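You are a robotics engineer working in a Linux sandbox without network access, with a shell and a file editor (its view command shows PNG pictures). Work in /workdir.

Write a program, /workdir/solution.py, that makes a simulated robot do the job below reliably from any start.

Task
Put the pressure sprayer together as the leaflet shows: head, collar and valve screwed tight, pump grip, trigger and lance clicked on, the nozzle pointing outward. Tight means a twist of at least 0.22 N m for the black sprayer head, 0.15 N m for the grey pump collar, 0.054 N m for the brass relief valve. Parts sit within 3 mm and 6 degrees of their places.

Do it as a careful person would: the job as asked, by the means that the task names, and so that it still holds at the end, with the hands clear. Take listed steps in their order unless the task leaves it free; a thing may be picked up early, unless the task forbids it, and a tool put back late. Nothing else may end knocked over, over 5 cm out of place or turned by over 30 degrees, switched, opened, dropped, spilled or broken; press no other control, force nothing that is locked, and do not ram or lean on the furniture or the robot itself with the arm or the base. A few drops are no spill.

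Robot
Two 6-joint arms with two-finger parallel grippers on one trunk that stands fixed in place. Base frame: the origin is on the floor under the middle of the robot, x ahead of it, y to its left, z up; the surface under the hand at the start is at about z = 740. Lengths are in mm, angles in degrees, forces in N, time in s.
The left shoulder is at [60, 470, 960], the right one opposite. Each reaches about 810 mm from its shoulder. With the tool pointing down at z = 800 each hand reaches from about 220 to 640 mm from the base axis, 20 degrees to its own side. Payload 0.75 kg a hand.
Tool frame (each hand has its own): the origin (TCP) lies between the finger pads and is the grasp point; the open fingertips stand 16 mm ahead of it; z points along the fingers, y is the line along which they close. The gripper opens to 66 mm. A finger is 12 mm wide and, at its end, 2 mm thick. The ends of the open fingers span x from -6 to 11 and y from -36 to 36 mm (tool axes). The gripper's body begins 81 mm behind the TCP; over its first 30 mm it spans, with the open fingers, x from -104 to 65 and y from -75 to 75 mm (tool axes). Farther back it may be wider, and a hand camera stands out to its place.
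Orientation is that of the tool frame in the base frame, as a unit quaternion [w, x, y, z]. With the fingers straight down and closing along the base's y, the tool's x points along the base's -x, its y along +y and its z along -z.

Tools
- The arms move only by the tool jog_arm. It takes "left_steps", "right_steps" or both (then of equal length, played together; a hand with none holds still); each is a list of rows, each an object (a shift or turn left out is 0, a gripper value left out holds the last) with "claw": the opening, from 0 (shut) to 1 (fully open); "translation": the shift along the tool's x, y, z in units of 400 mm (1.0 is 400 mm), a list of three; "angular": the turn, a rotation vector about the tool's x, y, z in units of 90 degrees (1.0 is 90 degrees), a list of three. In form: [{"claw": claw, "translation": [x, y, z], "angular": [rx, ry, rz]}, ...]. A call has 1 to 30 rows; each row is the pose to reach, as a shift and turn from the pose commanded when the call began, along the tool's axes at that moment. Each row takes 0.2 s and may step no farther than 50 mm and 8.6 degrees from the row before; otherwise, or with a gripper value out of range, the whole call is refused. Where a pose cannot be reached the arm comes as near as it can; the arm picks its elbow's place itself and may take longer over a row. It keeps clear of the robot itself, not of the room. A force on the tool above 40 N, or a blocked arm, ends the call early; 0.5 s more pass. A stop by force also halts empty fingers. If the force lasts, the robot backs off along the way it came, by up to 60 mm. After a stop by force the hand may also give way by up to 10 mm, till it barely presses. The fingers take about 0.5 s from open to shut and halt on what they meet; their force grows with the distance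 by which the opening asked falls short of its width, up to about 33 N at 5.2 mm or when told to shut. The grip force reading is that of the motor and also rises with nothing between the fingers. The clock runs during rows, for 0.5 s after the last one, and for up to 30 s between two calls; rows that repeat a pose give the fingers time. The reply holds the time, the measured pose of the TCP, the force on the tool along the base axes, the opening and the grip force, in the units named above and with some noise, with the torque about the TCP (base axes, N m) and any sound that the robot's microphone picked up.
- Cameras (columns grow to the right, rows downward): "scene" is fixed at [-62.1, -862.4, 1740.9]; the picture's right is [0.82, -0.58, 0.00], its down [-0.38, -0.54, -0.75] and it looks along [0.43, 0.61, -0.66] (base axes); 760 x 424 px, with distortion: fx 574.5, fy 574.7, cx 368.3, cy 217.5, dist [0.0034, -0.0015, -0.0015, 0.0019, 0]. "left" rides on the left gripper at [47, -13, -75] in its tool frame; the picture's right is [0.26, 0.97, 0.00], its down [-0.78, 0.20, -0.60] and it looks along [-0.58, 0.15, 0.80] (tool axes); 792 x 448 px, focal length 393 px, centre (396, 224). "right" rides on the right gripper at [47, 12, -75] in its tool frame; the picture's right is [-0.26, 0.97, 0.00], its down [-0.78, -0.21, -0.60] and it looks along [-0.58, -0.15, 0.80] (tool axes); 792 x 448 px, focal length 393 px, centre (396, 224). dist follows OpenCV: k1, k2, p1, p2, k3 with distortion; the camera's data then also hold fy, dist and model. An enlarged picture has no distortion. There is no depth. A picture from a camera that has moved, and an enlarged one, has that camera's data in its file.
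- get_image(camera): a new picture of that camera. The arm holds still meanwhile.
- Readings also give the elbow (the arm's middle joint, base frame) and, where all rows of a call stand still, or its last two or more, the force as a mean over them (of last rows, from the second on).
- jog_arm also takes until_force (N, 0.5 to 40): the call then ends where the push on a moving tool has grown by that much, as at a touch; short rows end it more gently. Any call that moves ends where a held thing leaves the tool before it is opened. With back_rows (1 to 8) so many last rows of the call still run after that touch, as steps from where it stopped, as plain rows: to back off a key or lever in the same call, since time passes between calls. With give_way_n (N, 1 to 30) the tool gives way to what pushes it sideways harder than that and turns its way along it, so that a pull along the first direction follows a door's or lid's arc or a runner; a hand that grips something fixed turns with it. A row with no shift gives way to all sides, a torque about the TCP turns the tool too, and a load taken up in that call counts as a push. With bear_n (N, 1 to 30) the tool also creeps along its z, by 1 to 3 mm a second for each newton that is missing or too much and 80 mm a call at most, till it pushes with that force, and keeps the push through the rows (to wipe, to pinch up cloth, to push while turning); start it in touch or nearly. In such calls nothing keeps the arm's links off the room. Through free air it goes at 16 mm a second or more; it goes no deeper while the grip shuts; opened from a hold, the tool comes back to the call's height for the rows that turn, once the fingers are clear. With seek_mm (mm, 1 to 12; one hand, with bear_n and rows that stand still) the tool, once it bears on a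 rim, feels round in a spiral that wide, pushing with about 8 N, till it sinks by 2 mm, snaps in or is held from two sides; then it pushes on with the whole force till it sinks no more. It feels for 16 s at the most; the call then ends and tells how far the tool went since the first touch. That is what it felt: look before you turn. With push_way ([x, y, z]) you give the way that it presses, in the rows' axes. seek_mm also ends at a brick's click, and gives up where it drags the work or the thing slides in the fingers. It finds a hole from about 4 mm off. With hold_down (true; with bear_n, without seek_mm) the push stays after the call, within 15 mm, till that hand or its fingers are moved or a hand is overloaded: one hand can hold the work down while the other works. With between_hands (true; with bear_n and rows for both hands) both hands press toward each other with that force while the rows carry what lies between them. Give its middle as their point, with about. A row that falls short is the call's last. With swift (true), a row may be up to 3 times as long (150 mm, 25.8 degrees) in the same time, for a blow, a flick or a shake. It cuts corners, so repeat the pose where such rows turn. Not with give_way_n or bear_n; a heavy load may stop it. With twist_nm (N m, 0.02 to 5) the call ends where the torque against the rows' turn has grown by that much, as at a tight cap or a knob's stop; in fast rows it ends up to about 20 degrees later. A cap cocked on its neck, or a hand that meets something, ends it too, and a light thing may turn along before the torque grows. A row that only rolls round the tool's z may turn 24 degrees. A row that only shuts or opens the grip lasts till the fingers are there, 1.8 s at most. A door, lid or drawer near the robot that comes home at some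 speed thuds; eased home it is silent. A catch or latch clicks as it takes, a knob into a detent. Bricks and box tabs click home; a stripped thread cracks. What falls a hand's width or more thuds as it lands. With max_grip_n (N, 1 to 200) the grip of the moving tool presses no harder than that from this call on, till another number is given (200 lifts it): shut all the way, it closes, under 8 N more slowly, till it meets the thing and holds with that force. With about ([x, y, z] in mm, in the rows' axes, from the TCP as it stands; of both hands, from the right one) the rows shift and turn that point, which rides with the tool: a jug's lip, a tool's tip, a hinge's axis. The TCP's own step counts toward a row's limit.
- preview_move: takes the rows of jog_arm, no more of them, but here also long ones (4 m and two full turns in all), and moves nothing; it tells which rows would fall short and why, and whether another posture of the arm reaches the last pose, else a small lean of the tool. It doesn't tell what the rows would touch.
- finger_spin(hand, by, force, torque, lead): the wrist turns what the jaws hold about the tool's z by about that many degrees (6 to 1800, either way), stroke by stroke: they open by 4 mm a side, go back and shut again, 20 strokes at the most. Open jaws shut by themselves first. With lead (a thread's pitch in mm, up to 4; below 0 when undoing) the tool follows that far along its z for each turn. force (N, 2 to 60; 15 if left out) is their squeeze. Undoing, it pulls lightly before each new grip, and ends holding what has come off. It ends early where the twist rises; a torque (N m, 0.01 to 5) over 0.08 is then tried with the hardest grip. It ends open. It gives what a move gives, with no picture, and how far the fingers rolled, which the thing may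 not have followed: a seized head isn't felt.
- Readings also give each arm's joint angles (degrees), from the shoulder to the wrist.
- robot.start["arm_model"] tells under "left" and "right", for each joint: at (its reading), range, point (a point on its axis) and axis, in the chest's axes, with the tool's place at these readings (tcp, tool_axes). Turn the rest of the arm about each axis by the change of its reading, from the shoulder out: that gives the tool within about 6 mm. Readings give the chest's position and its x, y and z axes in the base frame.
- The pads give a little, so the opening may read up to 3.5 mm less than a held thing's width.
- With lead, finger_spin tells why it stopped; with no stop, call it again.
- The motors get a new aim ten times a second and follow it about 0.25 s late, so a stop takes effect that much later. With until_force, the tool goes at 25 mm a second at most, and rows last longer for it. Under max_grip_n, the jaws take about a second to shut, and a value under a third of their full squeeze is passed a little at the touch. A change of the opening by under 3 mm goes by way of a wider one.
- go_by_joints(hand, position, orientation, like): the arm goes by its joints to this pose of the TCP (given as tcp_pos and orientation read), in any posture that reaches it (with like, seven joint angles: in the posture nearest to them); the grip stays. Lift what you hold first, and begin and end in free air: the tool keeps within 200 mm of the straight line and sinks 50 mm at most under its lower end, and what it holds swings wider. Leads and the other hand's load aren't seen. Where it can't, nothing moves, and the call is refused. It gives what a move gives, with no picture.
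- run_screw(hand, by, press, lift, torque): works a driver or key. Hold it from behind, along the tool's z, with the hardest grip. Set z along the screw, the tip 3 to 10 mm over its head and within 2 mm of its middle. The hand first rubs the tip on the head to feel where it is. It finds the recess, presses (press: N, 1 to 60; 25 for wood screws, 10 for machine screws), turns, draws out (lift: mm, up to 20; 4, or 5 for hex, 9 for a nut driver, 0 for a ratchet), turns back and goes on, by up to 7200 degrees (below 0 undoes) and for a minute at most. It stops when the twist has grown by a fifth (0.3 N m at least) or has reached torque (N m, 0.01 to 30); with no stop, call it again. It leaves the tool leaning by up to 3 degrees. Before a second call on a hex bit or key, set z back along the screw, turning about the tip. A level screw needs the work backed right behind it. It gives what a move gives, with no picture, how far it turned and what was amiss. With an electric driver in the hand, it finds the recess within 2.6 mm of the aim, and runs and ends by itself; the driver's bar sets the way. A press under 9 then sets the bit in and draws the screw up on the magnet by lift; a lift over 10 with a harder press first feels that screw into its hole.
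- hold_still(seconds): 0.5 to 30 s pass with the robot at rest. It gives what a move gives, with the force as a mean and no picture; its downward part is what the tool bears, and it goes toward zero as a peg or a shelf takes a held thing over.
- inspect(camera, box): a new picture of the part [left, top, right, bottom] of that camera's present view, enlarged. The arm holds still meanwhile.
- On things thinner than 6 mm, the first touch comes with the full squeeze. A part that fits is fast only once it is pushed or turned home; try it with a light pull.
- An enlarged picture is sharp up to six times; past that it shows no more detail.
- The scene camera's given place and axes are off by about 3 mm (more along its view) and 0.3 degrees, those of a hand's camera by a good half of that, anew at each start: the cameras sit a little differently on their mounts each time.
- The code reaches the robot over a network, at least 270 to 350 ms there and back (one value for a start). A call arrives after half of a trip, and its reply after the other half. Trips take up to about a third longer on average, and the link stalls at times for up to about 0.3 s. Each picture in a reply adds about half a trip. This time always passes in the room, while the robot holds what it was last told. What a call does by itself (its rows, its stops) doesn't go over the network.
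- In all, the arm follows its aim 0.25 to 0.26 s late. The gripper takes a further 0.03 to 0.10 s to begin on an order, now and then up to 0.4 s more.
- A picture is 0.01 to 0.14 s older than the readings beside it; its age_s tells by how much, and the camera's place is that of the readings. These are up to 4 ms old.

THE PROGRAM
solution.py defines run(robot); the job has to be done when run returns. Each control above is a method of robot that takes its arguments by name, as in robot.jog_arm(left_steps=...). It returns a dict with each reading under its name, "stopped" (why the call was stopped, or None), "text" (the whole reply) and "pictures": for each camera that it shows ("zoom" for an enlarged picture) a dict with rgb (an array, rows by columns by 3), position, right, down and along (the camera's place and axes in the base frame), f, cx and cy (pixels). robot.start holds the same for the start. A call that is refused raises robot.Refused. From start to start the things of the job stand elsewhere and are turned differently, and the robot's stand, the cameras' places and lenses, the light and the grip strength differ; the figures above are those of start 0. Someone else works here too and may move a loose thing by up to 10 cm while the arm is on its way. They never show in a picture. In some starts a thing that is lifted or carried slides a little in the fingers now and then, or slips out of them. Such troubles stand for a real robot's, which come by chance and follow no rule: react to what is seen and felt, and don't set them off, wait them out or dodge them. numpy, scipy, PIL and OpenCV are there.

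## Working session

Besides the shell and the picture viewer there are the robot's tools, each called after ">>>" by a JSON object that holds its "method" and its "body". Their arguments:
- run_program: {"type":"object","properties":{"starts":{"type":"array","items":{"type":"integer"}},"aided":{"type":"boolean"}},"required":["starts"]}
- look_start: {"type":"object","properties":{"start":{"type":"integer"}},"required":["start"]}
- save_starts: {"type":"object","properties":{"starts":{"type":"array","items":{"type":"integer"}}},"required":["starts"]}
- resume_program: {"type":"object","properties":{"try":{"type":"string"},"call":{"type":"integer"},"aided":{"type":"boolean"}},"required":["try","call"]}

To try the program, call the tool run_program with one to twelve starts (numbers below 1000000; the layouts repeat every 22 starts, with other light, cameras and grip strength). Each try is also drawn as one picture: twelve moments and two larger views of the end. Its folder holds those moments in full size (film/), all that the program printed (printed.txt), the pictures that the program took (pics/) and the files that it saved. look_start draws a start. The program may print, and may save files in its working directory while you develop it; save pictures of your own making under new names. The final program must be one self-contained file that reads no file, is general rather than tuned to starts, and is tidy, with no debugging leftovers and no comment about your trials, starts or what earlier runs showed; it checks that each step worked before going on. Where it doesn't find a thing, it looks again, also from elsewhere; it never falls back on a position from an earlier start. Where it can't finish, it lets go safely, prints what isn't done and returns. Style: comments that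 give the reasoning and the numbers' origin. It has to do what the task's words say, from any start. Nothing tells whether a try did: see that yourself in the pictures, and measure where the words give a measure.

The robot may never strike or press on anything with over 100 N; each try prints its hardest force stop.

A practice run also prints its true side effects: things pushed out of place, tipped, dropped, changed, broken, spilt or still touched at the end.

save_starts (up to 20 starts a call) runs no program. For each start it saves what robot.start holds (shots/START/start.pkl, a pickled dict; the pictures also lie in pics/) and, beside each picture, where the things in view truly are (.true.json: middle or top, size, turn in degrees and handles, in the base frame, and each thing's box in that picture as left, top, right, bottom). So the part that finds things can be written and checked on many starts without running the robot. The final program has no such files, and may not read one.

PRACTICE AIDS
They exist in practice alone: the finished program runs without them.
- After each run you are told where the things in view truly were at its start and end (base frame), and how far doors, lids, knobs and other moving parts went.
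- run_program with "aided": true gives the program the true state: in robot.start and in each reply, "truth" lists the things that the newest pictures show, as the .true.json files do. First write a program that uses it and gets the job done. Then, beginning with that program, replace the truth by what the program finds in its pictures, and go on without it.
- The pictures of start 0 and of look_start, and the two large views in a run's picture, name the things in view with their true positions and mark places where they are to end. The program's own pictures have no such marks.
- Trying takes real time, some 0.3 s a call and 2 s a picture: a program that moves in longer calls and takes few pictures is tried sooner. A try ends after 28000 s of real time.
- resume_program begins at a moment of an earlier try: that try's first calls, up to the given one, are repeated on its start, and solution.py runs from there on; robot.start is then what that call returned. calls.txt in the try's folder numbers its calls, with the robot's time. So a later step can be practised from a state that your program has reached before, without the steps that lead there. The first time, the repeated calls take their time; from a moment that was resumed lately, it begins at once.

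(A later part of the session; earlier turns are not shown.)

```bash
cd /workdir && cat src/80_sprayer.py src/60_pilot.py && cat dev/prod.py
```

```text
# --------------------------------------------------------------------------------------
# The sprayer as it grows
# --------------------------------------------------------------------------------------

class Step:
    """How a part goes on. Heights are those of the part's foot above the flask's, read from pictures.

    seat: its height when home; `aside` of the flask's axis, along the head's x.
    mouths: the heights at which it has to find its way into or over another part, and that part.
    rest: how far above its seat it is let go. There a screw rests on its thread, and a tube slides home.
    play: how closely it is centred over a mouth.
    depth: how far it has to sink there before it can't be sitting on a chamfer.
    """

    def __init__(self, seat, mouths, rest=0.0, aside=0.0, play=0.6, depth=3.0, clicks=False):
        self.seat, self.mouths, self.rest, self.aside = seat, mouths, rest, aside
        self.play, self.depth, self.clicks = play, depth, clicks


STEPS = {
    "strainer": Step(65, [(150, "flask")], rest=13, play=0.9, depth=8),
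    "seal": Step(153, [(161, "strainer")], rest=7, depth=0),
    "head": Step(136, [(157.2, "seal"), (150, "flask")], rest=10, play=0.7),
    "barrel": Step(83, [(198, "head")], rest=13, play=1.0, depth=8),
    "rod": Step(87, [(201, "barrel")], rest=4, play=0.7, depth=8),
    "collar": Step(188.9, [(215, "rod"), (201, "barrel")], rest=7.7, play=0.7),
    "grip": Step(214.3, [(229, "rod")], clicks=True),
    "valve": Step(173.15, [(182, "head")], rest=4, aside=VALVE_HOLE),
    "trigger": Step(173, [(182, "head")], aside=TRIGGER_HOLE, clicks=True),
    "lance": Step(167.8, [(182, "head")], aside=LANCE_HOLE, clicks=True),
}


class Sprayer:
    """The flask and the parts that are home on it. It stands free, so it is measured again and again."""

    def __init__(self, world, eyes):
        self.eyes, self.parts = eyes, world.parts
        self.flask, self.head = world.parts["flask"], world.parts["head"]
        self.fitted = []

    @property
    def anchor(self):
        """The part by which the whole is located."""
        return self.head if self.head in self.fitted else self.flask

    def frame(self, part=None):
        """The upright frame at the flask's foot, as this part shows it; x points to the lance."""
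        part = part or self.anchor
        top = carry(part.pose, UP * part.skin[:, 2].max())
        foot = part.pose[2, 3] - (STEPS[part.name].seat if part.name in STEPS else 0)
        return shift(*top[:2], foot) @ spin(heading(self.head.pose[:3, 0]) if self.head in self.fitted else 0)

    def place(self, part, height, by=None):
        """The pose of the part at this height over its seat's axis."""
        return self.frame(by) @ shift(STEPS[part.name].aside, 0, height)

    def offset(self, part):
        """The part's pose in the frame of its seat."""
        return inverse(self.place(part, STEPS[part.name].seat)) @ part.pose

    def align(self):
        """Takes all fitted parts along to where the anchor was seen."""
        frame = self.frame()
        self.flask.local = frame
        for part in self.fitted:
            part.local = frame @ shift(STEPS[part.name].aside, 0, STEPS[part.name].seat)

    def add(self, part):
        self.fitted.append(part)
        self.align()

    def outline(self):
        """Points round the sprayer's upper half, whichever way its handle points."""
        return ring(self.frame(), 88 if self.head.arm is None and self.holds(self.head) else 45, [90, 215])

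    def holds(self, part):
        """Whether the part has found its way in. The seal may yet hang askew."""
        step, offset = STEPS[part.name], self.offset(part)
        sunk = step.mouths[-1][0] - step.seat - offset[2, 3]
        return (norm(carry(offset, UP * sunk)[:2]) < 5 and offset[2, 3] > -3 and sunk > step.depth - 1.8
                and angle_between(offset[:3, 2], UP) < (25 if part.name == "seal" else 11))

    @contextlib.contextmanager
    def as_one(self):
        """While the flask is carried, it stands for the round parts in it too."""
        flask, bare, fitted = self.flask, self.flask.shape, self.fitted
        flask.shape = Union(bare, *[Placed(part.shape, shift(z=STEPS[part.name].seat)) for part in fitted])
        self.fitted = []
        for part in fitted:
            part.local = None
        yield
        flask.shape, self.fitted = bare, fitted
        self.align()

    def locate(self, arms):
        """Measures the sprayer from these hands. It may have been turned on the table, or moved."""
        views, flask = self.eyes.views(arms, self.outline()), self.flask
        self.stand(self.frame()[:3, 3])
        if self.anchor is flask:
            seen = any(self.eyes.fit(views, {flask: doubt(flask, 0, [mm, mm, 0.7])}) for mm in (3, 12))
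        elif not (seen := self.find_head(views, 0.7)) and self.eyes.fit(views, {flask: doubt(flask, 0, [12, 12, 0.7])}):
            self.stand(flask.pose[:3, 3])
            seen = self.find_head(views, 0.7)
        if not seen:
            self.seek()
            raise Trouble("the sprayer is not where it stood")
        self.align()
        return views

    def stand(self, spot):
        """Notes that the sprayer stands on the table here. Its cone alone would let the height drift."""
        foot = shift(*spot[:2], self.eyes.world.ground(spot))
        self.anchor.local = foot @ spin(self.heading) @ shift(z=STEPS["head"].seat * (self.anchor is self.head))
        self.align()

    def find_head(self, views, height_doubt):
        """Most of the head looks the same all round, so its handle alone has to match too."""
        head = self.head
        doubts = doubt(head, 0, [3, 3, height_doubt], 3)
        if self.eyes.fit(views, {head: doubts}):
            sightings = [Sighting(view, head, self.eyes.world.things, 1.2) for view in views]
            matches = np.concatenate([s.matches()[norm((s.points - head.pose[:3, 3])[:, :2]) > 30] for s in sightings])
            if matches.sum() / (len(matches) + 5) > SEEN:
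                return True
        # A tight valve takes the sprayer round its own axis.
        turns = [spin(yaw) for yaw in range(0, 360, 6)]
        turns += [shift(VALVE_HOLE) @ spin(-yaw) @ shift(-VALVE_HOLE) for yaw in range(6, 100, 6)]
        return self.eyes.search(views, head, [head.local @ each for each in turns], doubts)

    @property
    def heading(self):
        return heading(self.frame()[:3, 0])

    def turn(self, angle):
        """Notes a turn of the whole sprayer."""
        self.head.local = self.head.local @ spin(angle)
        self.align()

    def seek(self):
        """Looks round the sprayer's last place for the flask's body; its neck may be covered."""
        body = Thing("flask", Lathe(*FLASK_BODY, (0, 133)), self.flask.colour)
        poses = {part: part.local for part in [self.flask, *self.fitted]}
        tints = self.eyes.scan(ring(self.frame(), 100, [20, 150]), 380, 35, poses)
        for part in poses:
            part.local = None
        self.eyes.world.find(body, tints)
        for part, local in poses.items():
            part.local = local
        if body.local is not None and body.local[2, 2] > 0.95:
            self.stand(body.local[:3, 3])
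        elif body.local is not None and self.fitted:
            raise Lost("the sprayer lies on its side")

    def look_at(self, part, arms):
        """Measures a part that was let go on the sprayer. True if it is seen to have found its way in."""
        step, yaw = STEPS[part.name], spin(heading(self.offset(part)[:3, 0]))
        low, high = (self.place(part, height) @ yaw for height in (step.seat, step.seat + step.rest))
        points = np.vstack([carry(frame, part.skin) for frame in (low, high)])
        views = self.eyes.views(arms, points[points[:, 2] > self.frame()[2, 3] + step.mouths[-1][0] - 15], 22)
        heights = np.arange(step.seat, min(step.mouths[0][0], step.seat + 30) + 1, 1.5)
        guesses = [self.place(part, height) @ yaw for height in heights]
        if part.name == "seal":     # one side down on the flange, the other caught on the collar
            guesses += [low @ spin(side) @ shift(aside, 0, rise) @ pose(turn_y(np.radians(tilt)))
                        for side in range(0, 360, 20) for aside, rise, tilt in ((1, 4.2, 12), (3, 6, 17))]
        seen = self.eyes.search(views, part, guesses + [part.local], doubt(part, 2, 1.5))
        if not part.turned and not seen:
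            guesses = [blend(low, high, share) @ spin(angle)
                       for share in spaced(step.rest, 4) for angle in range(0, 360, 6)]
            seen = self.eyes.search(views, part, guesses, doubt(part, 1, 2, 3))
        if not seen or part is self.head and not self.find_head(views, 1.0):
            return False
        anchor = self.anchor
        self.eyes.fit(views, {part: doubt(part, 1, 0.7), anchor: doubt(anchor, 0, [1.5, 1.5, 1], 1.5)})
        self.align()
        return self.holds(part)


# --------------------------------------------------------------------------------------
# Moving among the things
# --------------------------------------------------------------------------------------

ROOM = 20.0         # kept clear in long moves: the soft arm strays by up to 11 mm
TRUNK = Union(block((-500, 170), (-650, 650), (0, 832)),        # the plate that carries both arms
              block((-500, -200), (-650, 650), (0, 2000)))      # the post behind them
PLANTS_X = 230.0    # pot plants stand farther than this beyond the board's middle
LEVERS = np.array([600, 500, 400, 200, 200, 100])       # mm that the hand moves for a radian of each joint


class Pilot:
    """Plans and makes the arms' moves so that nothing is touched."""

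    def __init__(self, rig, world):
        self.rig, self.world = rig, world
        self.random = np.random.default_rng(0)

    def gauge(self, arm, widths=None, ignore=(), alone=False):
        """A function that tells for given joints how far the arm and its load are from everything.

        The fingers count at all openings between the `widths`; by default at those of the next
        move. `alone` leaves the other arm out.
        """
        widths = widths or (arm.width, arm.width if arm.load else arm.opening)
        load = None if arm.load in ignore else arm.load
        other = self.rig.other(arm)
        other_body, other_hand = other.body(other.joints, other.width), carry(other.tool, hand_shape(other.width)[1])
        things = self.world.small_things([*ignore, load])
        skins = [carry(thing.pose, thing.skin) for thing in things]
        centres, radii = np.array([thing.centre for thing in things]), np.array([thing.radius for thing in things])
        leaflet = Placed(self.world.fixtures["leaflet"].shape, self.world.board.local)
        own = np.vstack([hand_shape(*widths)[1]] + ([carry(load.local, load.skin[::3])] if load else []))

        def room(joints):
            tool, fingers, bulk = arm.tool_at(joints), arm.fingers(joints, *widths), arm.bulk(joints)
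            if load:
                fingers = Union(fingers, Placed(load.shape, tool @ load.local))
            points, body = carry(tool, own), Union(fingers, bulk)
            # The fingertips may just brush the table, or they could not take a lying rod.
            gaps = [(points[:, 2] - self.world.ground(points, 3.0)).min() + 1.5, leaflet.distance(points).min(), 50,
                    TRUNK.distance(points).min() - 12, self.world.board.local[0, 3] + PLANTS_X - points[:, 0].max()]
            if not alone:
                gaps += [other_body.distance(points).min() - 5, body.distance(other_hand).min() - 5]
            near = np.flatnonzero(body.distance(centres) - radii < min(gaps) + 10)
            if len(near):
                skin = np.vstack([skins[i] for i in near])
                wide = bulk.distance(skin).min()
                gaps += [fingers.distance(skin).min(), wide - np.clip(0.6 * wide, 2, 10)]   # only fingers need go close
            return min(gaps)

        return room

    def route(self, arm, goal):
        """Waypoints to these joints: straight, else over the things, else by a random tree from each end."""
        room, start = self.gauge(arm), arm.joints
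        tools = arm.tool_at(start), arm.tool_at(goal)
        gaps = min(room(start), 14), min(room(goal), 14)

        def is_free(*waypoints):
            """Close to its ends the path may come as near to things as the ends themselves do."""
            for a, b in zip(waypoints, waypoints[1:]):
                for joints in a + spaced(abs(b - a) @ LEVERS, 25) * (b - a):
                    tool = arm.tool_at(joints)
                    allowed = [gap - 2 + 0.15 * norm((tool - end)[:3, 3]) for end, gap in zip(tools, gaps)]
                    if room(joints) < min(ROOM, *allowed):
                        return False
            return True

        def detours():
            yield []
            for back, rise in itertools.product((0, 50), (30, 70, 120, 180, 250)):
                top = min(tool[2, 3] for tool in tools) + rise
                backed = [tool @ shift(z=-back) for tool in tools]
                high = [shift(z=max(0, top - tool[2, 3])) @ tool for tool in backed]
                yield [arm.joints_for(tool) for tool in (backed[0], *high, backed[1])]
                yield [joints - [0, max(0, top - tool[2, 3]) / LEVERS[1], 0, 0, 0, 0]
                       for joints, tool in zip((start, goal), tools)]

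        for between in detours():
            if all(joints is not None for joints in between) and is_free(start, *between, goal):
                return [*between, goal]
        trees = [[start]], [[goal]]         # each branch is listed as its whole path from the root
        for _ in range(400):
            wish = start + self.random.uniform() * (goal - start) + self.random.normal([0, -0.2, 0, 0, 0, 0], 0.35)
            if arm.joints_for(arm.tool_at(wish)) is not None and room(wish) > ROOM:
                branches = [min(tree, key=lambda path: abs(path[-1] - wish) @ LEVERS) for tree in trees]
                joined = [is_free(branch[-1], wish) for branch in branches]
                if all(joined):
                    return [*branches[0][1:], wish, *branches[1][::-1]]
                for tree, branch in itertools.compress(zip(trees, branches), joined):
                    tree.append([*branch, wish])
        return None

    def travel(self, arm, tool, ask=True):
        """A long move. The other arm goes out of the way if it has to."""
        goal, other = arm.joints_for(tool), self.rig.other(arm)
        if goal is None:
            raise NoWay(f"a pose is out of the {arm.side} arm's reach")
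        crowded = (self.gauge(arm)(goal) < min(self.gauge(arm, alone=True)(goal), ROOM)
                   or self.apart(arm, goal) < 2 * ROOM)
        waypoints = None if crowded and ask else self.route(arm, goal)
        if waypoints is None and ask:
            if not other.load:
                self.park(other)
            waypoints = self.route(arm, goal)
        if waypoints is None:
            raise NoWay(f"there is no free way for the {arm.side} arm")
        self.fly(arm, waypoints)

    @staticmethod
    def fly(arm, waypoints):
        arm.follow([joints - SAG for joints in waypoints], 0.6 if arm.load else 1.0, rest=1)

    def approach(self, arm, tool, back):
        """Comes to `back` mm short of this pose; where it is tight there, the last stretch is slow and straight."""
        room, far = self.gauge(arm, alone=True), back
        while (arm.joints_for(tool @ shift(z=-far - 10)) is not None and far < back + 50
               and room(arm.joints_for(tool @ shift(z=-far), -2)) < 12):
            far += 10
        self.travel(arm, tool @ shift(z=-far))
        if far > back:
            arm.settle(tool @ shift(z=-far), spread(2, np.array([2, 2, 4])))
            self.glide(arm, tool @ shift(z=-back))

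    def apart(self, arm, joints):
        """How far the hand would be from the other arm."""
        other, hand = self.rig.other(arm), carry(arm.tool_at(joints), hand_shape(FULL_OPENING)[1])
        return other.body(other.joints, other.width).distance(hand).min()

    @staticmethod
    def glide(arm, tool, pace=0.3):
        """A short straight move; the aim keeps its present lead over the joints."""
        start, joints = arm.tool, arm.joints
        count = int(norm(tool[:3, 3] - start[:3, 3]) / 12) + 1
        line = [arm.joints_for(blend(start, tool, (i + 1) / count), -1.5) for i in range(count)]
        if any(step is None for step in line):
            raise NoWay(f"a straight move leads out of the {arm.side} arm's reach")
        middle, waypoints = arm.solve(arm.aim) - arm.slack - joints, []
        for before, step in zip([joints] + line, line):
            waypoints.append(step + middle + STICTION * np.clip((step - before) / np.radians(0.2), -1, 1))
        arm.follow([waypoints[0] - line[0] + joints] + waypoints, pace, rest=1)

    def park(self, arm):
        if norm((arm.tool - mirrored(arm, *PARKED))[:3, 3]) > 30:
            self.travel(arm, mirrored(arm, *PARKED), ask=False)

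    def is_clear(self, arm):
        """Whether the hand could open and shut freely."""
        return self.gauge(arm, ANY_OPENING, alone=True)(arm.joints) > 6

    def back_off(self, arm):
        """Draws the empty hand straight back until it is clear; where the reach ends, the shoulder lifts it."""
        room, target = self.gauge(arm, ANY_OPENING, alone=True), arm.tool
        for back in range(10, 121, 10):
            joints = arm.joints_for(arm.tool @ shift(z=-back), -1)
            if joints is None:
                break
            target = arm.tool_at(joints)
            if back >= 35 and room(joints) > 12:
                break
        self.glide(arm, target)
        for _ in range(5):
            if not self.is_clear(arm):
                arm.sink(-15)

    def watch(self, arm, points, distance=220.0, elevation=25.0, unlike=(), ignore=()):
        """Takes the free hand to where its camera sees these points well, and not along `unlike`."""
        arm.opening = FULL_OPENING
        middle, room, found = points.mean(0), self.gauge(arm), []
        other = self.rig.other(arm)
        blockers = Union(other.body(other.joints, other.width),
                         *[Placed(thing.shape, thing.pose) for thing in self.world.things
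                           if thing not in ignore and norm(thing.centre - middle) < thing.radius + distance])
        sight = unit(np.array([0, 0, 20]) - arm.mount[:3, 3])       # the gap between the open fingertips
        for azimuth, pitch, roll in itertools.product(range(-180, 180, 15), range(25, 125, 12), (0, 180)):
            axes = tool_axes(azimuth, pitch, roll)
            way = axes @ sight
            for far in (distance, 1.4 * distance):
                eye = middle - far * way
                joints = arm.joints_for(pose(axes, eye - axes @ arm.mount[:3, 3]), 3) if way[2] < 0 else None
                if joints is not None:
                    cost = (abs(np.degrees(np.arcsin(-way[2])) - elevation) / 25 + far / distance
                            + norm(joints - arm.joints) / 3
                            + sum(3 * (unit(way[:2]) @ seen[:2] / max(norm(seen[:2]), 0.4)) ** 4 for seen in unlike))
                    found.append((cost, len(found), joints, eye))
        best = []
        for cost, index, joints, eye in sorted(found):
            if len(best) > 4 and cost > sorted(best)[4][0]:
                break
            if room(joints) > ROOM + 10:
                best.append((cost + 6 * blockers.hides(points, eye).mean(), index, joints))
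        for _, _, joints in sorted(best)[:5]:
            if waypoints := self.route(arm, joints):
                return self.fly(arm, waypoints)
        raise NoWay(f"the {arm.side} hand finds no place to look from")


# ---- hooks for the production job ----
import functools,traceback
RESUME=None;STOP_AFTER=None;SHOTS=True
def print(*a,**k): say('PRINT',*a)
def _name(x):
    if isinstance(x,Thing):return x.name
    if isinstance(x,Arm):return x.side[0].upper()
    if isinstance(x,(float,np.floating)):return '%.2f'%x
    if isinstance(x,(int,str,bool,np.integer,np.bool_)):return str(x)
    if isinstance(x,(list,tuple)) and x and isinstance(x[0],(Thing,Arm)):return '['+','.join(map(_name,x))+']'
    if isinstance(x,Plan):return 'plan(%s c%.1f h%.0f pitch%.0f roll%s yaw%.0f)'%(x.arm.side[0],x.cost,x.hold.height,np.degrees(np.arcsin(-x.grasp[2,2])),'0' if x.grasp[2,0]<=1e-6 else '180',x.yaw)
    return ''
_depth=[0]
def trace(cls,name,after=None,quiet=False):
    f=cls.__dict__[name];static=isinstance(f,staticmethod);f=getattr(cls,name)
    @functools.wraps(f)
    def g(*a,**k):
        lab=name+'('+' '.join(x for x in [_name(x) for x in a]+['%s=%s'%(n,_name(v)) for n,v in k.items() if _name(v)] if x)+')'
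        if not quiet:say('.'*_depth[0]+lab)
        _depth[0]+=1;t0=time.process_time()
        try:r=f(*a,**k)
        except Exception as e:
            _depth[0]-=1
            if not getattr(e,'_said',0):say('.'*_depth[0]+'!!',lab,type(e).__name__,e);e._said=1
            raise
        _depth[0]-=1;x=after(r,*a,**k) if after else '';dt=time.process_time()-t0
        if _name(r) or x or (quiet and dt>2):say('.'*_depth[0]+(lab if quiet else name),'->',_name(r),x or '','cpu%.0f'%dt if dt>2 else '')
        return r
    setattr(cls,name,staticmethod(g) if static else g)
def _tru(n):
    k={'flask':'flask','head':'head','collar':'collar','grip':'grip','rod':'rod','barrel':'barrel'}.get(n,n);t=truth(k)
    return '' if not t else 'true %s y%d t%d%s'%([round(v,1) for v in t['centre']],t['yaw'],t['tilt'],'' if t['n']>=_st['n']-2 else '(old)')
def _where(p): return 'None' if p.local is None else '%s t%.0f'%(p.centre.round(1),angle_between(p.pose[:3,2],UP))
def _off(sp,p):
    o=sp.offset(p);return 'off%s tilt%.1f yaw%.0f'%(o[:3,3].round(1),angle_between(o[:3,2],UP),heading(o[:3,0]))
_fits=[]
_fit_init=Fit.__init__
def _fi(s,*a):_fit_init(s,*a);s.locals=[t.local for t in s.movers];_fits.append(s);del _fits[:-4]
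Fit.__init__=_fi
def _showfit(F,label):
    keep=[t.local for t in F.movers]
    for t,l in zip(F.movers,F.locals):t.local=l
    if SHOTS:
        for v,o in zip(F.views,F.state[6*len(F.movers):].reshape(-1,3)):wshot(v,F.movers,F.things,label,shift(*o)@v.frame)
    for t,l in zip(F.movers,keep):t.local=l
    return ' '.join('%s q%.2f d%s r%s'%(t.name,F.quality[t],F.state[6*i+3:6*i+6].round(1),np.degrees(F.state[6*i:6*i+3]).round(1)) for i,t in enumerate(F.movers))+' '+''.join(v.camera[0] for v in F.views)
def wshot(view,things,occ,label,frame):
    import copy
    view=copy.copy(view);view.frame=frame;h,w=view.rgb.shape[:2];s=384/w
    im=cv2.resize(np.ascontiguousarray(view.rgb[:,:,::-1]),(384,217),interpolation=cv2.INTER_AREA);im=(255*(im/255)**.75).astype(np.uint8)
    for t in things:
        S=Sighting(view,t,occ,1.2)
        for p,m in zip(view.project(S.points)[0],S.matches()):
            q=np.clip((p+.5)*s-.5,-999,9999);cv2.circle(im,(int(q[0]*16),int(q[1]*16)),10,(0,255,0) if m>.3 else (255,0,255),-1,cv2.LINE_AA,4)
    if view.frame[2,1]>0:im=np.ascontiguousarray(im[::-1,::-1])
    l='%d %s %s'%(_st['n'],view.camera[0],label);cv2.putText(im,l,(2,12),0,.42,(0,0,0),3);cv2.putText(im,l,(2,12),0,.42,(0,255,255),1)
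    _shots.append(1);cv2.imwrite('shot_%04d_%03d.jpg'%(_st['n'],len(_shots)),im)
trace(Eyes,'fit',lambda r,s,v,d:_showfit(_fits[-1],'+'.join(t.name for t in d)),True)
trace(Eyes,'search',lambda r,s,v,t,*a:_showfit(max([f for f in _fits if t in f.quality],key=lambda f:f.quality[t]),'search '+t.name),True)
trace(Eyes,'survey',lambda r,s:'\n'+'\n'.join('   %s %s %s'%(p.name,_where(p),_tru(p.name)) for p in s.world.parts.values()))
trace(Eyes,'seek',lambda r,s,p,*a:_where(p)+' '+_tru(p.name));trace(Eyes,'confirm');trace(World,'find',None,True)
trace(Hands,'grasp',lambda r,s,p,*a:r and 'w%.1f q%s'%(r.arm.width,np.degrees(r.arm.joints).round()));trace(Hands,'release');trace(Hands,'put');trace(Hands,'put_aside');trace(Hands,'turn_over')
trace(Pilot,'travel',None,True);trace(Pilot,'watch',lambda r,s,arm,P,*a,**k:'az%.0f el%.0f d%.0f'%(lambda w:(heading(w),np.degrees(np.arcsin(-unit(w)[2])),norm(w)))(P.mean(0)-arm.camera_at(arm.joints)[:3,3]),True);trace(Pilot,'park',None,True)
def _settled(r,s,target,tol,point=PADS,tries=8):
    m=s.miss(target,point,s.joints);return 'miss%s %.1fdeg'%(m[3:].round(1),np.degrees(norm(m[:3]))) if norm(m/tol)>1 or tol[3]<1.05 else ''
trace(Arm,'settle',_settled,True)
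trace(Sprayer,'locate',lambda r,s,a:'%s y%.0f %s %s'%(s.frame()[:3,3].round(1),heading(s.frame()[:3,0]),_tru('flask'),_tru('head') if s.head in s.fitted else ''),True);trace(Sprayer,'look_at',lambda r,s,p,a:_off(s,p)+' '+_tru(p.name),True)
trace(Screwer,'strokes',lambda r,s,*a:'M%.2f'%s.arm.reading('moment')[2],True);trace(Screwer,'tighten',None,True);trace(Screwer,'look',lambda r,s:_tru(s.part.name),True);trace(Screwer,'turn_sprayer');trace(Job,'face',lambda r,s,p:'y%.0f'%s.sprayer.heading,True);trace(Sprayer,'seek')
trace(Job,'hold_over');trace(Job,'enter');trace(Job,'hook');trace(Job,'recover');trace(Job,'finish');trace(Job,'is_on_sprayer')
trace(Job,'measure',lambda r,s,arm,h,b,**k:'rel%s tilt%.1f'%((arm.load.pose-s.sprayer.place(arm.load,h,b))[:3,3].round(1),angle_between(arm.load.pose[:3,2],UP)),True)
trace(Job,'lower',lambda r,s,arm,*a:_off(s.sprayer,arm.load),True);trace(Job,'line_up');trace(Job,'click')
_pg=plan_grasps
def plan_grasps(*a,**k):
    t0=time.process_time();r=_pg(*a,**k)
    if len(a)<5 and sys._getframe(1).f_code.co_name=='take':say('.'*_depth[0]+'plans',*map(_name,r[:2]),'cpu%.0f'%(time.process_time()-t0))
    return r
def job_state(job): return dict(yaw=job.yaw,clicked=[p.name for p in job.clicked],fitted=[p.name for p in job.sprayer.fitted],boards=job.eyes.boards,rng=job.pilot.random,pic=_st['pic'],readings={k:v for k,v in job.rig.link.readings.items() if k not in('pictures','left','right','scene','zoom')})
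def job_restore(job,S):
    restore(job.rig,job.world,S);X=S['extra'];P=job.world.parts
    job.yaw=X['yaw'];job.clicked={P[n] for n in X['clicked']};job.sprayer.fitted=[P[n] for n in X['fitted']];job.eyes.boards=X['boards'];job.pilot.random=X['rng'];job.rig.link.readings=X['readings']
_do=Job.do
class Enough(Exception):pass
def _do2(s,part,**k):
    checkpoint(part.name,s.rig,s.world,job_state(s));t0,n0,c0=_st['t'],_st['n'],time.process_time();_do(s,part,**k)
    say('DONE',part.name,'%.0fs %d calls cpu%.0f'%(_st['t']-t0,_st['n']-n0,time.process_time()-c0))
    if part.name==STOP_AFTER:raise Enough()
Job.do=_do2
_run=run
def run(robot):
    spy=Spy(robot)
    if RESUME:
        S=pickle.load(open(glob.glob('/workdir/runs/%s*/cp_%s.pkl'%RESUME)[0],'rb'));spy.start=pickle.load(open(S['start'],'rb'));_st.update(n=S['n'],start=S['start'])
        def go(job):
            job_restore(job,S)
            if 'left_tcp_pos' in robot.start:job.rig.link.readings=robot.start
            P=list(job.world.parts.values())
            for p in P[P.index(job.world.parts[RESUME[1]]):]:job.do(p)
        Job.run=go
    else:
        _st['start']='/workdir/cache/'+_key(robot.start)+'_start.pkl';pickle.dump(dict(robot.start),open(_st['start'],'wb'))
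    try:_run(spy)
    except Enough:pass
    except Exception:say('CRASH',traceback.format_exc())
    say('END cpu %.0f'%time.process_time())
```

```bash
cd /workdir && sed -n 1,40p src/10_geometry.py && cat src/25_parts.py && cat dev/loose.py dev/fake.py && ls dev/x_* && cat dev/x_ramp*.py | head -90
```

```text
"""Puts the pressure sprayer together, in the leaflet's order.

The parts fit with under a millimetre of play, but the arms are soft and their readings are
several degrees off. So the program goes by what it sees:

1. Both hands look over the table. The wood grain in their pictures calibrates arms and cameras.
2. The parts are found by colour, and measured by fitting the edges of their models.
3. The flask is set down where an upright hand can work over it.
4. For each part one hand grasps and carries, and the other watches from the side. Part and
   mouth are measured in the same pictures, so that what is left of the arms' errors drops out.
5. Head, collar and valve are turned until the measured twist exceeds the task's figure;
   grip, trigger and lance are pressed until their catch is heard.

Each part is measured in its place before the next is begun. After any trouble the part is looked
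for anew and its step is repeated. Lengths are in mm and forces in N. Angles are in degrees, except
for joint angles and twists of a pose, which are in radians.
"""
import contextlib
import functools
import itertools
import re

import cv2
import numpy as np
from scipy.spatial import ConvexHull
from scipy.spatial.transform import Rotation

TABLE_Z, BOARD_THICKNESS = 740.0, 9.0
UP = np.array([0.0, 0.0, 1.0])
SIDES = ("left", "right")


class Trouble(Exception):
    """A step did not work; the message says what was seen or felt."""


class NoWay(Trouble):
    """A move was not begun, because it is out of reach or something is in the way."""


# --------------------------------------------------------------------------------------
# The things on the table
# --------------------------------------------------------------------------------------

class Thing:
    """A rigid thing. `local` is its pose in the base frame or, while an arm holds it, in the tool's."""

    def __init__(self, name, shape, colour=None, turned=True):
        self.name, self.shape, self.colour = name, shape, colour
        self.turned = turned        # looks the same all round its axis
        self.local = self.arm = None
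        self.skin = shape.surface(6.0)
        self.middle = (self.skin.min(0) + self.skin.max(0)) / 2
        self.radius = norm(self.skin - self.middle).max()

    @property
    def pose(self):
        return self.local if self.arm is None else self.arm.tool @ self.local

    @property
    def centre(self):
        return carry(self.pose, self.middle)

    def points(self, count):
        """About so many points on the thing, in the base frame."""
        return carry(self.pose, self.skin[::len(self.skin) // count])

    def pose_in(self, view):
        return self.local if self.arm is None else view.tools[self.arm.side] @ self.local

    def probes(self):
        """Some points in the thing, and some in the air close round it."""
        points = np.random.default_rng(0).uniform(self.skin.min(0) - 10, self.skin.max(0) + 10, (4000, 3))
        around = Hull(self.skin).distance(points)
        return points[self.shape.distance(points) < 0][:150], points[(around > 3) & (around < 10)][:150]

    @functools.cache
    def rests(self, steadiness):
        """The poses in which the thing rests on z = 0, with its middle over the origin, and to which
        it comes back when it is tilted by `steadiness` degrees."""
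        most = 90 if self.name == "seal" else 180       # the seal is alike on both sides
        tilts = [turn_x(np.radians(tilt)) @ turn_z(np.radians(roll)) for tilt in range(0, most + 1, 2)
                 for roll in ([0] if self.turned or tilt % 180 == 0 else range(0, 360, 5))]
        ups = np.array(tilts)[:, 2]
        grid = np.array(list(itertools.product(*np.linspace(self.skin.min(0), self.skin.max(0), 30).T)))
        mass_centre = grid[self.shape.distance(grid) < 0].mean(0)
        heights = ((mass_centre - self.skin[ConvexHull(self.skin).vertices]) @ ups.T).max(0)
        frames = [spin(yaw) @ pose(tilt) @ shift(*-self.middle) for tilt, height in zip(tilts, heights)
                  if height <= heights[ups @ tilt[2] > np.cos(np.radians(steadiness + 0.1))].min()
                  for yaw in ([0] if self.turned and abs(tilt[2, 2]) > 0.99 else range(0, 360, 15))]
        return [shift(z=-carry(frame, self.skin)[:, 2].min()) @ frame for frame in frames]


def cup(x, y, radius, height, bore):
    outline = (0, 0), (radius, 0), (radius, height), (bore, height), (bore, 0.1), (0, 0.1)
    return Placed(Lathe(*outline), shift(x, y))


FLASK_BODY = (0, 0), (52, 0), (52, 9.8), (51.8, 9.8), (51.8, 16.7), (39.3, 64), (26.9, 106), (26.9, 128), (21.2, 133)
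# Where the handle and the short arm of the head have their holes (x), and their top (z).
VALVE_HOLE, TRIGGER_HOLE, LANCE_HOLE, DECK = -40.3, -70.3, 40.8, 46.0


def make_parts():
    """The parts in the leaflet's order. Sizes were measured in enlarged pictures; each frame
    stands at the part's foot with z along its axis, x towards the lance's side."""
    nozzle = Placed(Lathe((0, 0), (5.6, 0), (6.5, 10), (2.7, 18), (0, 18)), pose(turn_y(np.radians(76)), (40, 0, 65.7)))
    bends = [(0, 0, 35), (0, 0, 48.4), (3.2, 0, 54.6), (8.8, 0, 57.5), (40.5, 0, 65.9)]
    return [
        Thing("flask", colour="teal", shape=Lathe(
            *FLASK_BODY, (21.2, 149), (20.4, 150), (18.3, 150), (18.3, 10), (0, 10))),
        Thing("strainer", colour="pale", shape=Lathe(
            (0, 0), (16.8, 0), (16.8, 85), (21, 85), (21, 88), (16, 88), (16, 94.5), (15, 96),
            (14, 96), (14, 3), (0, 3))),
        Thing("seal", colour="red", shape=Lathe((17.2, 0), (21.2, 0), (21.2, 4.2), (17.2, 4.2))),
        Thing("head", colour="black", turned=False, shape=Union(
            Lathe((22, 0), (26.4, 0), (26.4, 19), (26, 21), (26, 43.5), (21.9, 50), (16.5, 50), (16.5, 60.5),
                  (14, 62), (14, 28), (22, 28)),
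            block((-87.6, -24), (-9.3, 9.3), (28.3, DECK), 2), block((24, 51.8), (-9.3, 9.3), (26.3, DECK), 2),
            block((-87.3, -76.3), (-8.7, 8.7), (4.5, 33), 2),
            Mouth((VALVE_HOLE, 0, DECK), 4.1), Mouth((TRIGGER_HOLE, 0, DECK), 4.1), Mouth((LANCE_HOLE, 0, DECK), 4.9))),
        Thing("barrel", colour="yellow", shape=Lathe(
            (0, 0), (10.4, 0), (12.6, 3), (12.6, 115), (16.1, 115), (16.1, 118), (11, 118), (11, 4), (0, 4))),
        Thing("rod", colour="pale", shape=Lathe(
            (0, 0), (8, 0), (10, 4), (10, 12.5), (4, 16), (4, 140.5), (3, 142), (0, 142))),
        Thing("collar", colour="pale", shape=Lathe(
            (17.5, 0), (21.2, 0), (21.2, 14.8), (20.2, 17), (4.5, 17), (4.5, 14), (17.5, 14))),
        Thing("grip", colour="yellow", shape=Lathe(
            (4.3, 0), (9, 0), (9, 10.5), (19, 15.6), (19, 25.3), (14.3, 30), (0, 30), (0, 12), (4.3, 12))),
        Thing("valve", colour="yellow", shape=Lathe(
            (0, 0), (2.7, 0), (3.7, 1), (3.7, 9), (7.9, 9), (7.9, 22.4), (7, 25), (3, 25), (3, 28), (0, 28))),
        Thing("trigger", colour="red", shape=Lathe(
            (0, 0), (2.6, 0), (3.6, 1), (3.6, 9), (9.2, 9), (10.3, 11), (10.3, 20), (7.8, 23), (0, 23))),
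        Thing("lance", colour="yellow", turned=False, shape=Union(
            Lathe((0, 0), (3.5, 0), (4.5, 1), (4.5, 14), (7.8, 14), (7.8, 33.7), (4.8, 36), (0, 36)),
            nozzle, *[tube(start, end, 3.1) for start, end in zip(bends, bends[1:])])),
    ]


# The three parts that come in holders of the board, in its frame.
HOLDERS = {"seal": shift(-90, 230, 8), "rod": shift(-90, -130, 0), "lance": shift(20, -300, 2) @ spin(-90)}


def make_fixtures():
    """What belongs to the board, in the frame of the middle of its top (x away from the robot)."""
    return [
        Thing("board", block((-160, 160), (-420, 420), (-BOARD_THICKNESS, 0)), turned=False),
        Thing("rails", Union(*[block((-115, -65), (y - 3, y + 3), (0, 8)) for y in (219, 241)])),
        Thing("barrel cup", cup(-60, 330, 19, 23, 13.5)), Thing("rod cup", cup(-90, -130, 17.3, 21, 11.2)),
        Thing("valve cup", cup(20, -140, 11.5, 10, 5)), Thing("trigger cup", cup(20, -220, 11.5, 10, 5)),
        Thing("lance cup", Union(cup(20, -300, 12, 16, 5.5), block((9, 31), (-338.5, -329.5), (0, 62)))),
        Thing("leaflet", loft((-9, 172, 400, -395, 55), (260, 340, 400, -395, 55))),
    ]


"""mean true relative yaw of head, collar and valve in each later phase (positive = tighter)"""
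from replay import *
import re
for run in sorted(sum((glob.glob('runs/%s*'%t) for t in sys.argv[1:]),[])):
    txt=open(run+'/out.txt').read();L=load(run)
    done={m[2]:int(m[1]) for m in re.finditer(r'\[(\d+) \S+ \S+\] DONE (\w+)',txt)}
    if 'lance' not in done:continue
    calls=sorted({int(m[1]) for m in re.finditer(r'\[(\d+) \S+ \S+\] \.*(fit|search)\(',txt)})
    out=[]
    for p,b in (('head','flask'),('collar','head'),('valve','head')):
        rel=[]
        for c in calls:
            if c>=done[p]:
                T=truths(L,c);rel.append((c,T(p)['yaw']-T(b)['yaw']))
        r0=rel[0][1];seq=[]
        for c,r in rel:
            d=int((r0-r+180)%360-180);ph=next(k for k,v in done.items() if c<=v)[0]
            if not seq or seq[-1]!=(ph,d):seq.append((ph,d))
        out.append(p+': '+' '.join('%s%d'%s for s in seq[-9:]))
    print(run[5:],' | '.join(out[:1]))
"""kinematic stand-in: checks planning over layouts without vision or contact"""
import sys,os,json,pickle
os.makedirs('/tmp/fake%s'%sys.argv[1],exist_ok=True);os.chdir('/tmp/fake%s'%sys.argv[1])
exec(compile(''.join(open('/workdir/dev/'+f).read() for f in('core.py','hook.py','prod.py')),'/workdir/solution.py','exec'))
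SHOTS=False
class Robot:
    class Refused(Exception):pass
    def __init__(s,start):s.start=start;s.r={k:v for k,v in start.items() if k not in('pictures','truth')};s.job=None;s.t=0;s.n=0
    def _set(s,arm,aim,opening):
        q=arm.solve(aim)+SAG-s.lag(arm,arm.solve(aim));T=arm.chain(q)[2];sg=[-1,1,1,-1,1,-1] if arm.side=='left' else 1
        s.r=dict(s.r,**{arm.side+'_tcp_pos':T[:3,3],arm.side+'_orientation':np.roll(Rotation.from_matrix(T[:3,:3]).as_quat(),1),arm.side+'_joint angles':list(np.insert(np.degrees(q)*sg,2,0)),arm.side+'_grip_width':opening if opening else (s.r[arm.side+'_grip_width']-6 if s.was.get(arm.side) else s.r[arm.side+'_grip_width'])})
        s.was[arm.side]=opening
    was={};at={}
    def lag(s,arm,a):
        q=s.at[arm.side]=np.clip(s.at.get(arm.side,a),a-STICTION,a+STICTION);return a-q
    def _reply(s,dt):s.t+=dt+.9;_st['t']=s.t;_st['n']+=1;return dict(s.r,text='',stopped=None)
    def jog_arm(s,**k):
        for arm in s.job.rig.arms.values():
            for row in k.get(arm.side+'_steps',[]):s._set(arm,arm.aim@twist_pose(np.r_[np.array(row['angular'])*np.pi/2,np.array(row['translation'])*400]),row['claw']*66);s.t+=.2
        return s._reply(0)
    def go_by_joints(s,hand,position,orientation,like):
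        arm=s.job.rig.arms[hand];s._set(arm,pose(Rotation.from_quat(np.roll(orientation,-1)).as_matrix(),position),arm.opening);return s._reply(1)
    def hold_still(s,seconds):return s._reply(seconds)
def layout(job,n):
    T={}
    for f in glob.glob('/workdir/shots/%d/pics/*.true.json'%n):
        for t in json.load(open(f))['things']:T[t['name'].split()[-1].replace('tube','strainer')]=t
    W=job.world;k=next(k for k in('seal','rod') if k in T);W.board.local=shift(*(T[k]['centre'][:2]-HOLDERS[k][:2,3]),749)
    for f in W.fixtures.values():f.local=W.board.local
    for p in W.parts.values():
        if p.name in HOLDERS:p.local=W.board.local@HOLDERS[p.name]
        elif p.name in T:t=T[p.name];p.local=shift(*t['centre'])@spin(t['yaw'])@pose(turn_x(np.radians(t['tilt'] if t['tilt']>45 else 0)))@shift(*-p.middle);p.local=shift(z=W.ground(p.centre,5)-carry(p.local,p.skin)[:,2].min())@p.local
    for p in W.parts.values():
        if p.local is None:p.local=shift(*job.hands.free_spots(p,np.array([500,0,740]))[0]);say('hidden',p.name)
def make(n):
    R=Robot(pickle.load(open('/workdir/shots/%d/start.pkl'%n,'rb')));R.at={};R.was={};job=R.job=Job(R);layout(job,n)
    for arm in job.rig.arms.values():arm.go(arm.joints_for(mirrored(arm,*PARKED)))
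    return job
Eyes.views=lambda s,arms,*a:[None];Eyes.fit=lambda s,v,d:list(d);Sprayer.find_head=lambda s,v,d:True;Eyes.confirm=lambda s,p:True
class Sighting:
    def __init__(s,*a):s.points=[0]*30
def _look(s,p,arms):
    st=STEPS[p.name];p.local=s.place(p,st.seat+min(st.rest,s.offset(p)[2,3])*(p.name in THREADS))@spin(heading(s.offset(p)[:3,0]));return True
Sprayer.look_at=_look
_strokes=Screwer.strokes
def _s(s,angle,count=1):_strokes(s,angle,count);s.part.local=shift(z=-min(s.sprayer.offset(s.part)[2,3],angle*count/360*s.thread.lead))@s.part.local
_tight=Screwer.tighten
def _t(s):
    _tight(s);s.part.local=shift(z=-s.sprayer.offset(s.part)[2,3])@s.part.local
    if s.part.name=='collar':s.sprayer.turn(np.random.uniform(0,360))
    return 1.
Screwer.tighten=_t
_click=Job.click
def _c(s,arm):s.lower(arm,0);s.clicked.add(arm.load);s.hands.release(arm)
Job.click=_c
if __name__=='__main__':
  for n in map(int,sys.argv[2:]):
    say('LAYOUT',n);np.random.seed(n);job=make(n);res=[];t0=time.process_time();print=lambda *a:(res.append(a[0]),say('PRINT',*a))
    try:
        for p in job.world.parts.values():_do(job,p)
    except Lost as e:res.append(str(e))
    except Exception:res.append(traceback.format_exc())
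    builtins.print(n,'t%.0f cpu%.0f'%(_st['t'],time.process_time()-t0),job.sprayer.frame()[:2,3].round(),list(dict.fromkeys(res)),flush=True)
dev/x_ramp.py
dev/x_ramp2.py

RESUME=('040_start131',XCP)
def _exp(job,part,**k):
    p=job.world.parts[XPART];b='flask' if XPART=='head' else 'head';s=Screwer(job,p);s.begin();arm=s.arm;s.take_place()
    def rel():
        job.rig.zoom(s.watcher.side,job.sprayer.outline());return (truth(XPART)['yaw']-truth(b)['yaw']),truth('flask')['yaw'],truth('head')['yaw']
    if XPART!='valve':arm.send(s.rolling(arm.aim,12))
    arm.relax();arm.set_fingers(0,max_grip_n=200)
    arm.follow([arm.pressing(arm.joints,push(job.sprayer,p,XPRESS))],0.15,rest=1)
    r0=rel();tot=0
    for step in XSTEPS:
        arm.send([arm.aim@spin(step)]);tot+=step;m=[arm.reading('moment')[2]];r=rel();m.append(arm.reading('moment')[2])
        say('X cmd %d M %.2f %.2f rel %d flask %d head %d'%(tot,*m,*[(a-b+180)%360-180 for a,b in zip(r0,r)]))
    arm.relax();Hands.open(arm,s.opening)
    raise Enough()
Job.do=_exp
def _run(robot):Job(robot).run()

RESUME=('040_start129','trigger');SHOTS=False
def _exp(job,part,**k):
    p=job.world.parts['valve'];s=Screwer(job,p);s.hemmed=False;s.begin();arm=s.arm;r0=None
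    def rel():
        job.rig.zoom(s.watcher.side,job.sprayer.outline());return (truth('valve')['yaw']-truth('head')['yaw']),truth('head')['yaw']
    for cycle in range(6):
        s.take_place();arm.send(s.rolling(arm.aim,26))
        arm.relax();arm.set_fingers(0,max_grip_n=200)
        arm.follow([arm.pressing(arm.joints,push(job.sprayer,p,8))],0.15,rest=1)
        r0=r0 or rel();tot=0;step=-2
        while tot<14:
            arm.send([arm.aim@spin(step)]);tot+=step;m=arm.reading('moment')[2];r=[(a-b+180)%360-180 for a,b in zip(r0,rel())]
            say('X %d %d %d %.2f %d %d'%(cycle,step,tot,m,*r))
            if tot<=-26 or r[0]<=-20:step=2
        arm.relax();Hands.open(arm,s.opening);s.look()
    raise Enough()
Job.do=_exp
def _run(robot):Job(robot).run()
```

```bash
cd /workdir && ./build && diff <(cat cache/solution_041.py) solution.py | head -60; ./py dev/loose.py 039 040
```

```text
1946c1946,1947
<         for wish in ((part.centre + middle) / 2, middle):
---
>         # The collar and the grip can be turned right over only by way of their narrow rims.
>         for steadiness, wish in itertools.product((STEADY, STEADY / 3), ((part.centre + middle) / 2, middle)):
1948c1949
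<             for rest in [rest for rest in part.rests(STEADY) if rest[2, 2] > -0.5]:
---
>             for rest in [rest for rest in part.rests(steadiness) if rest[2, 2] > -0.5]:
2046c2047,2048
<         return (norm(offset[:2, 3]) < 5 and -3 < offset[2, 3] < step.mouths[-1][0] - step.seat - step.depth + 1.8
---
>         sunk = step.mouths[-1][0] - step.seat - offset[2, 3]
>         return (norm(carry(offset, UP * sunk)[:2]) < 5 and offset[2, 3] > -3 and sunk > step.depth - 1.8
039_start100 head: g1 v1 v0 v1 v0 v1 t1 l1 l0
039_start101 head: v0 v1 v0 v1 v0 t0 t1 l1 l0
039_start102 head: c0 g0 v0 v1 v0 v1 v0 t0 l0
039_start103 head: b0 r0 c0 c-1 c0 g0 v0 t0 l0
039_start105 head: v1 v0 v1 v0 v1 v0 t0 t1 l1
039_start107 head: v2 v3 v4 v3 v4 t4 t3 t4 l4
039_start90 head: c1 c2 g2 g1 v1 v0 v1 t1 l1
039_start94 head: b-1 r-1 c-1 g-1 v-1 v0 v-1 t-1 l-1
039_start96 head: g1 v1 v0 v1 v0 v-1 t-1 l-1 l-2
039_start97 head: c0 g0 g1 v1 v0 v-1 t-1 t0 l0
039_start99 head: v2 v1 v2 v1 v2 v1 v0 t0 l0
040_start110 head: c0 c1 g1 v1 v2 v1 v2 t2 l2
040_start111 head: c1 c2 g2 v2 t2 t1 l1 l2 l1
040_start112 head: v1 v0 t0 l0 l1 l0 l1 l0 l1
040_start114 head: c2 g2 g1 v1 v0 t0 t-1 t-3 l-3
040_start115 head: g1 v1 v0 v1 v0 v1 t1 l1 l2
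040_start117 head: v0 v1 v0 v1 t1 t0 t1 t0 l0
040_start121 head: v2 v1 v2 v1 v2 v1 t1 l1 l2
040_start126 head: v1 v2 v1 v2 v1 t1 l1 l2 l1
040_start128 head: v1 v2 v1 v2 t2 t1 l1 l2 l1
040_start129 head: c1 g1 g2 v2 v1 v2 v1 t1 l1
040_start130 head: v0 v1 v0 v1 v0 t0 t-1 l-1 l0
040_start131 head: v1 v0 v1 v0 t0 l0 l1 l0 l1
```

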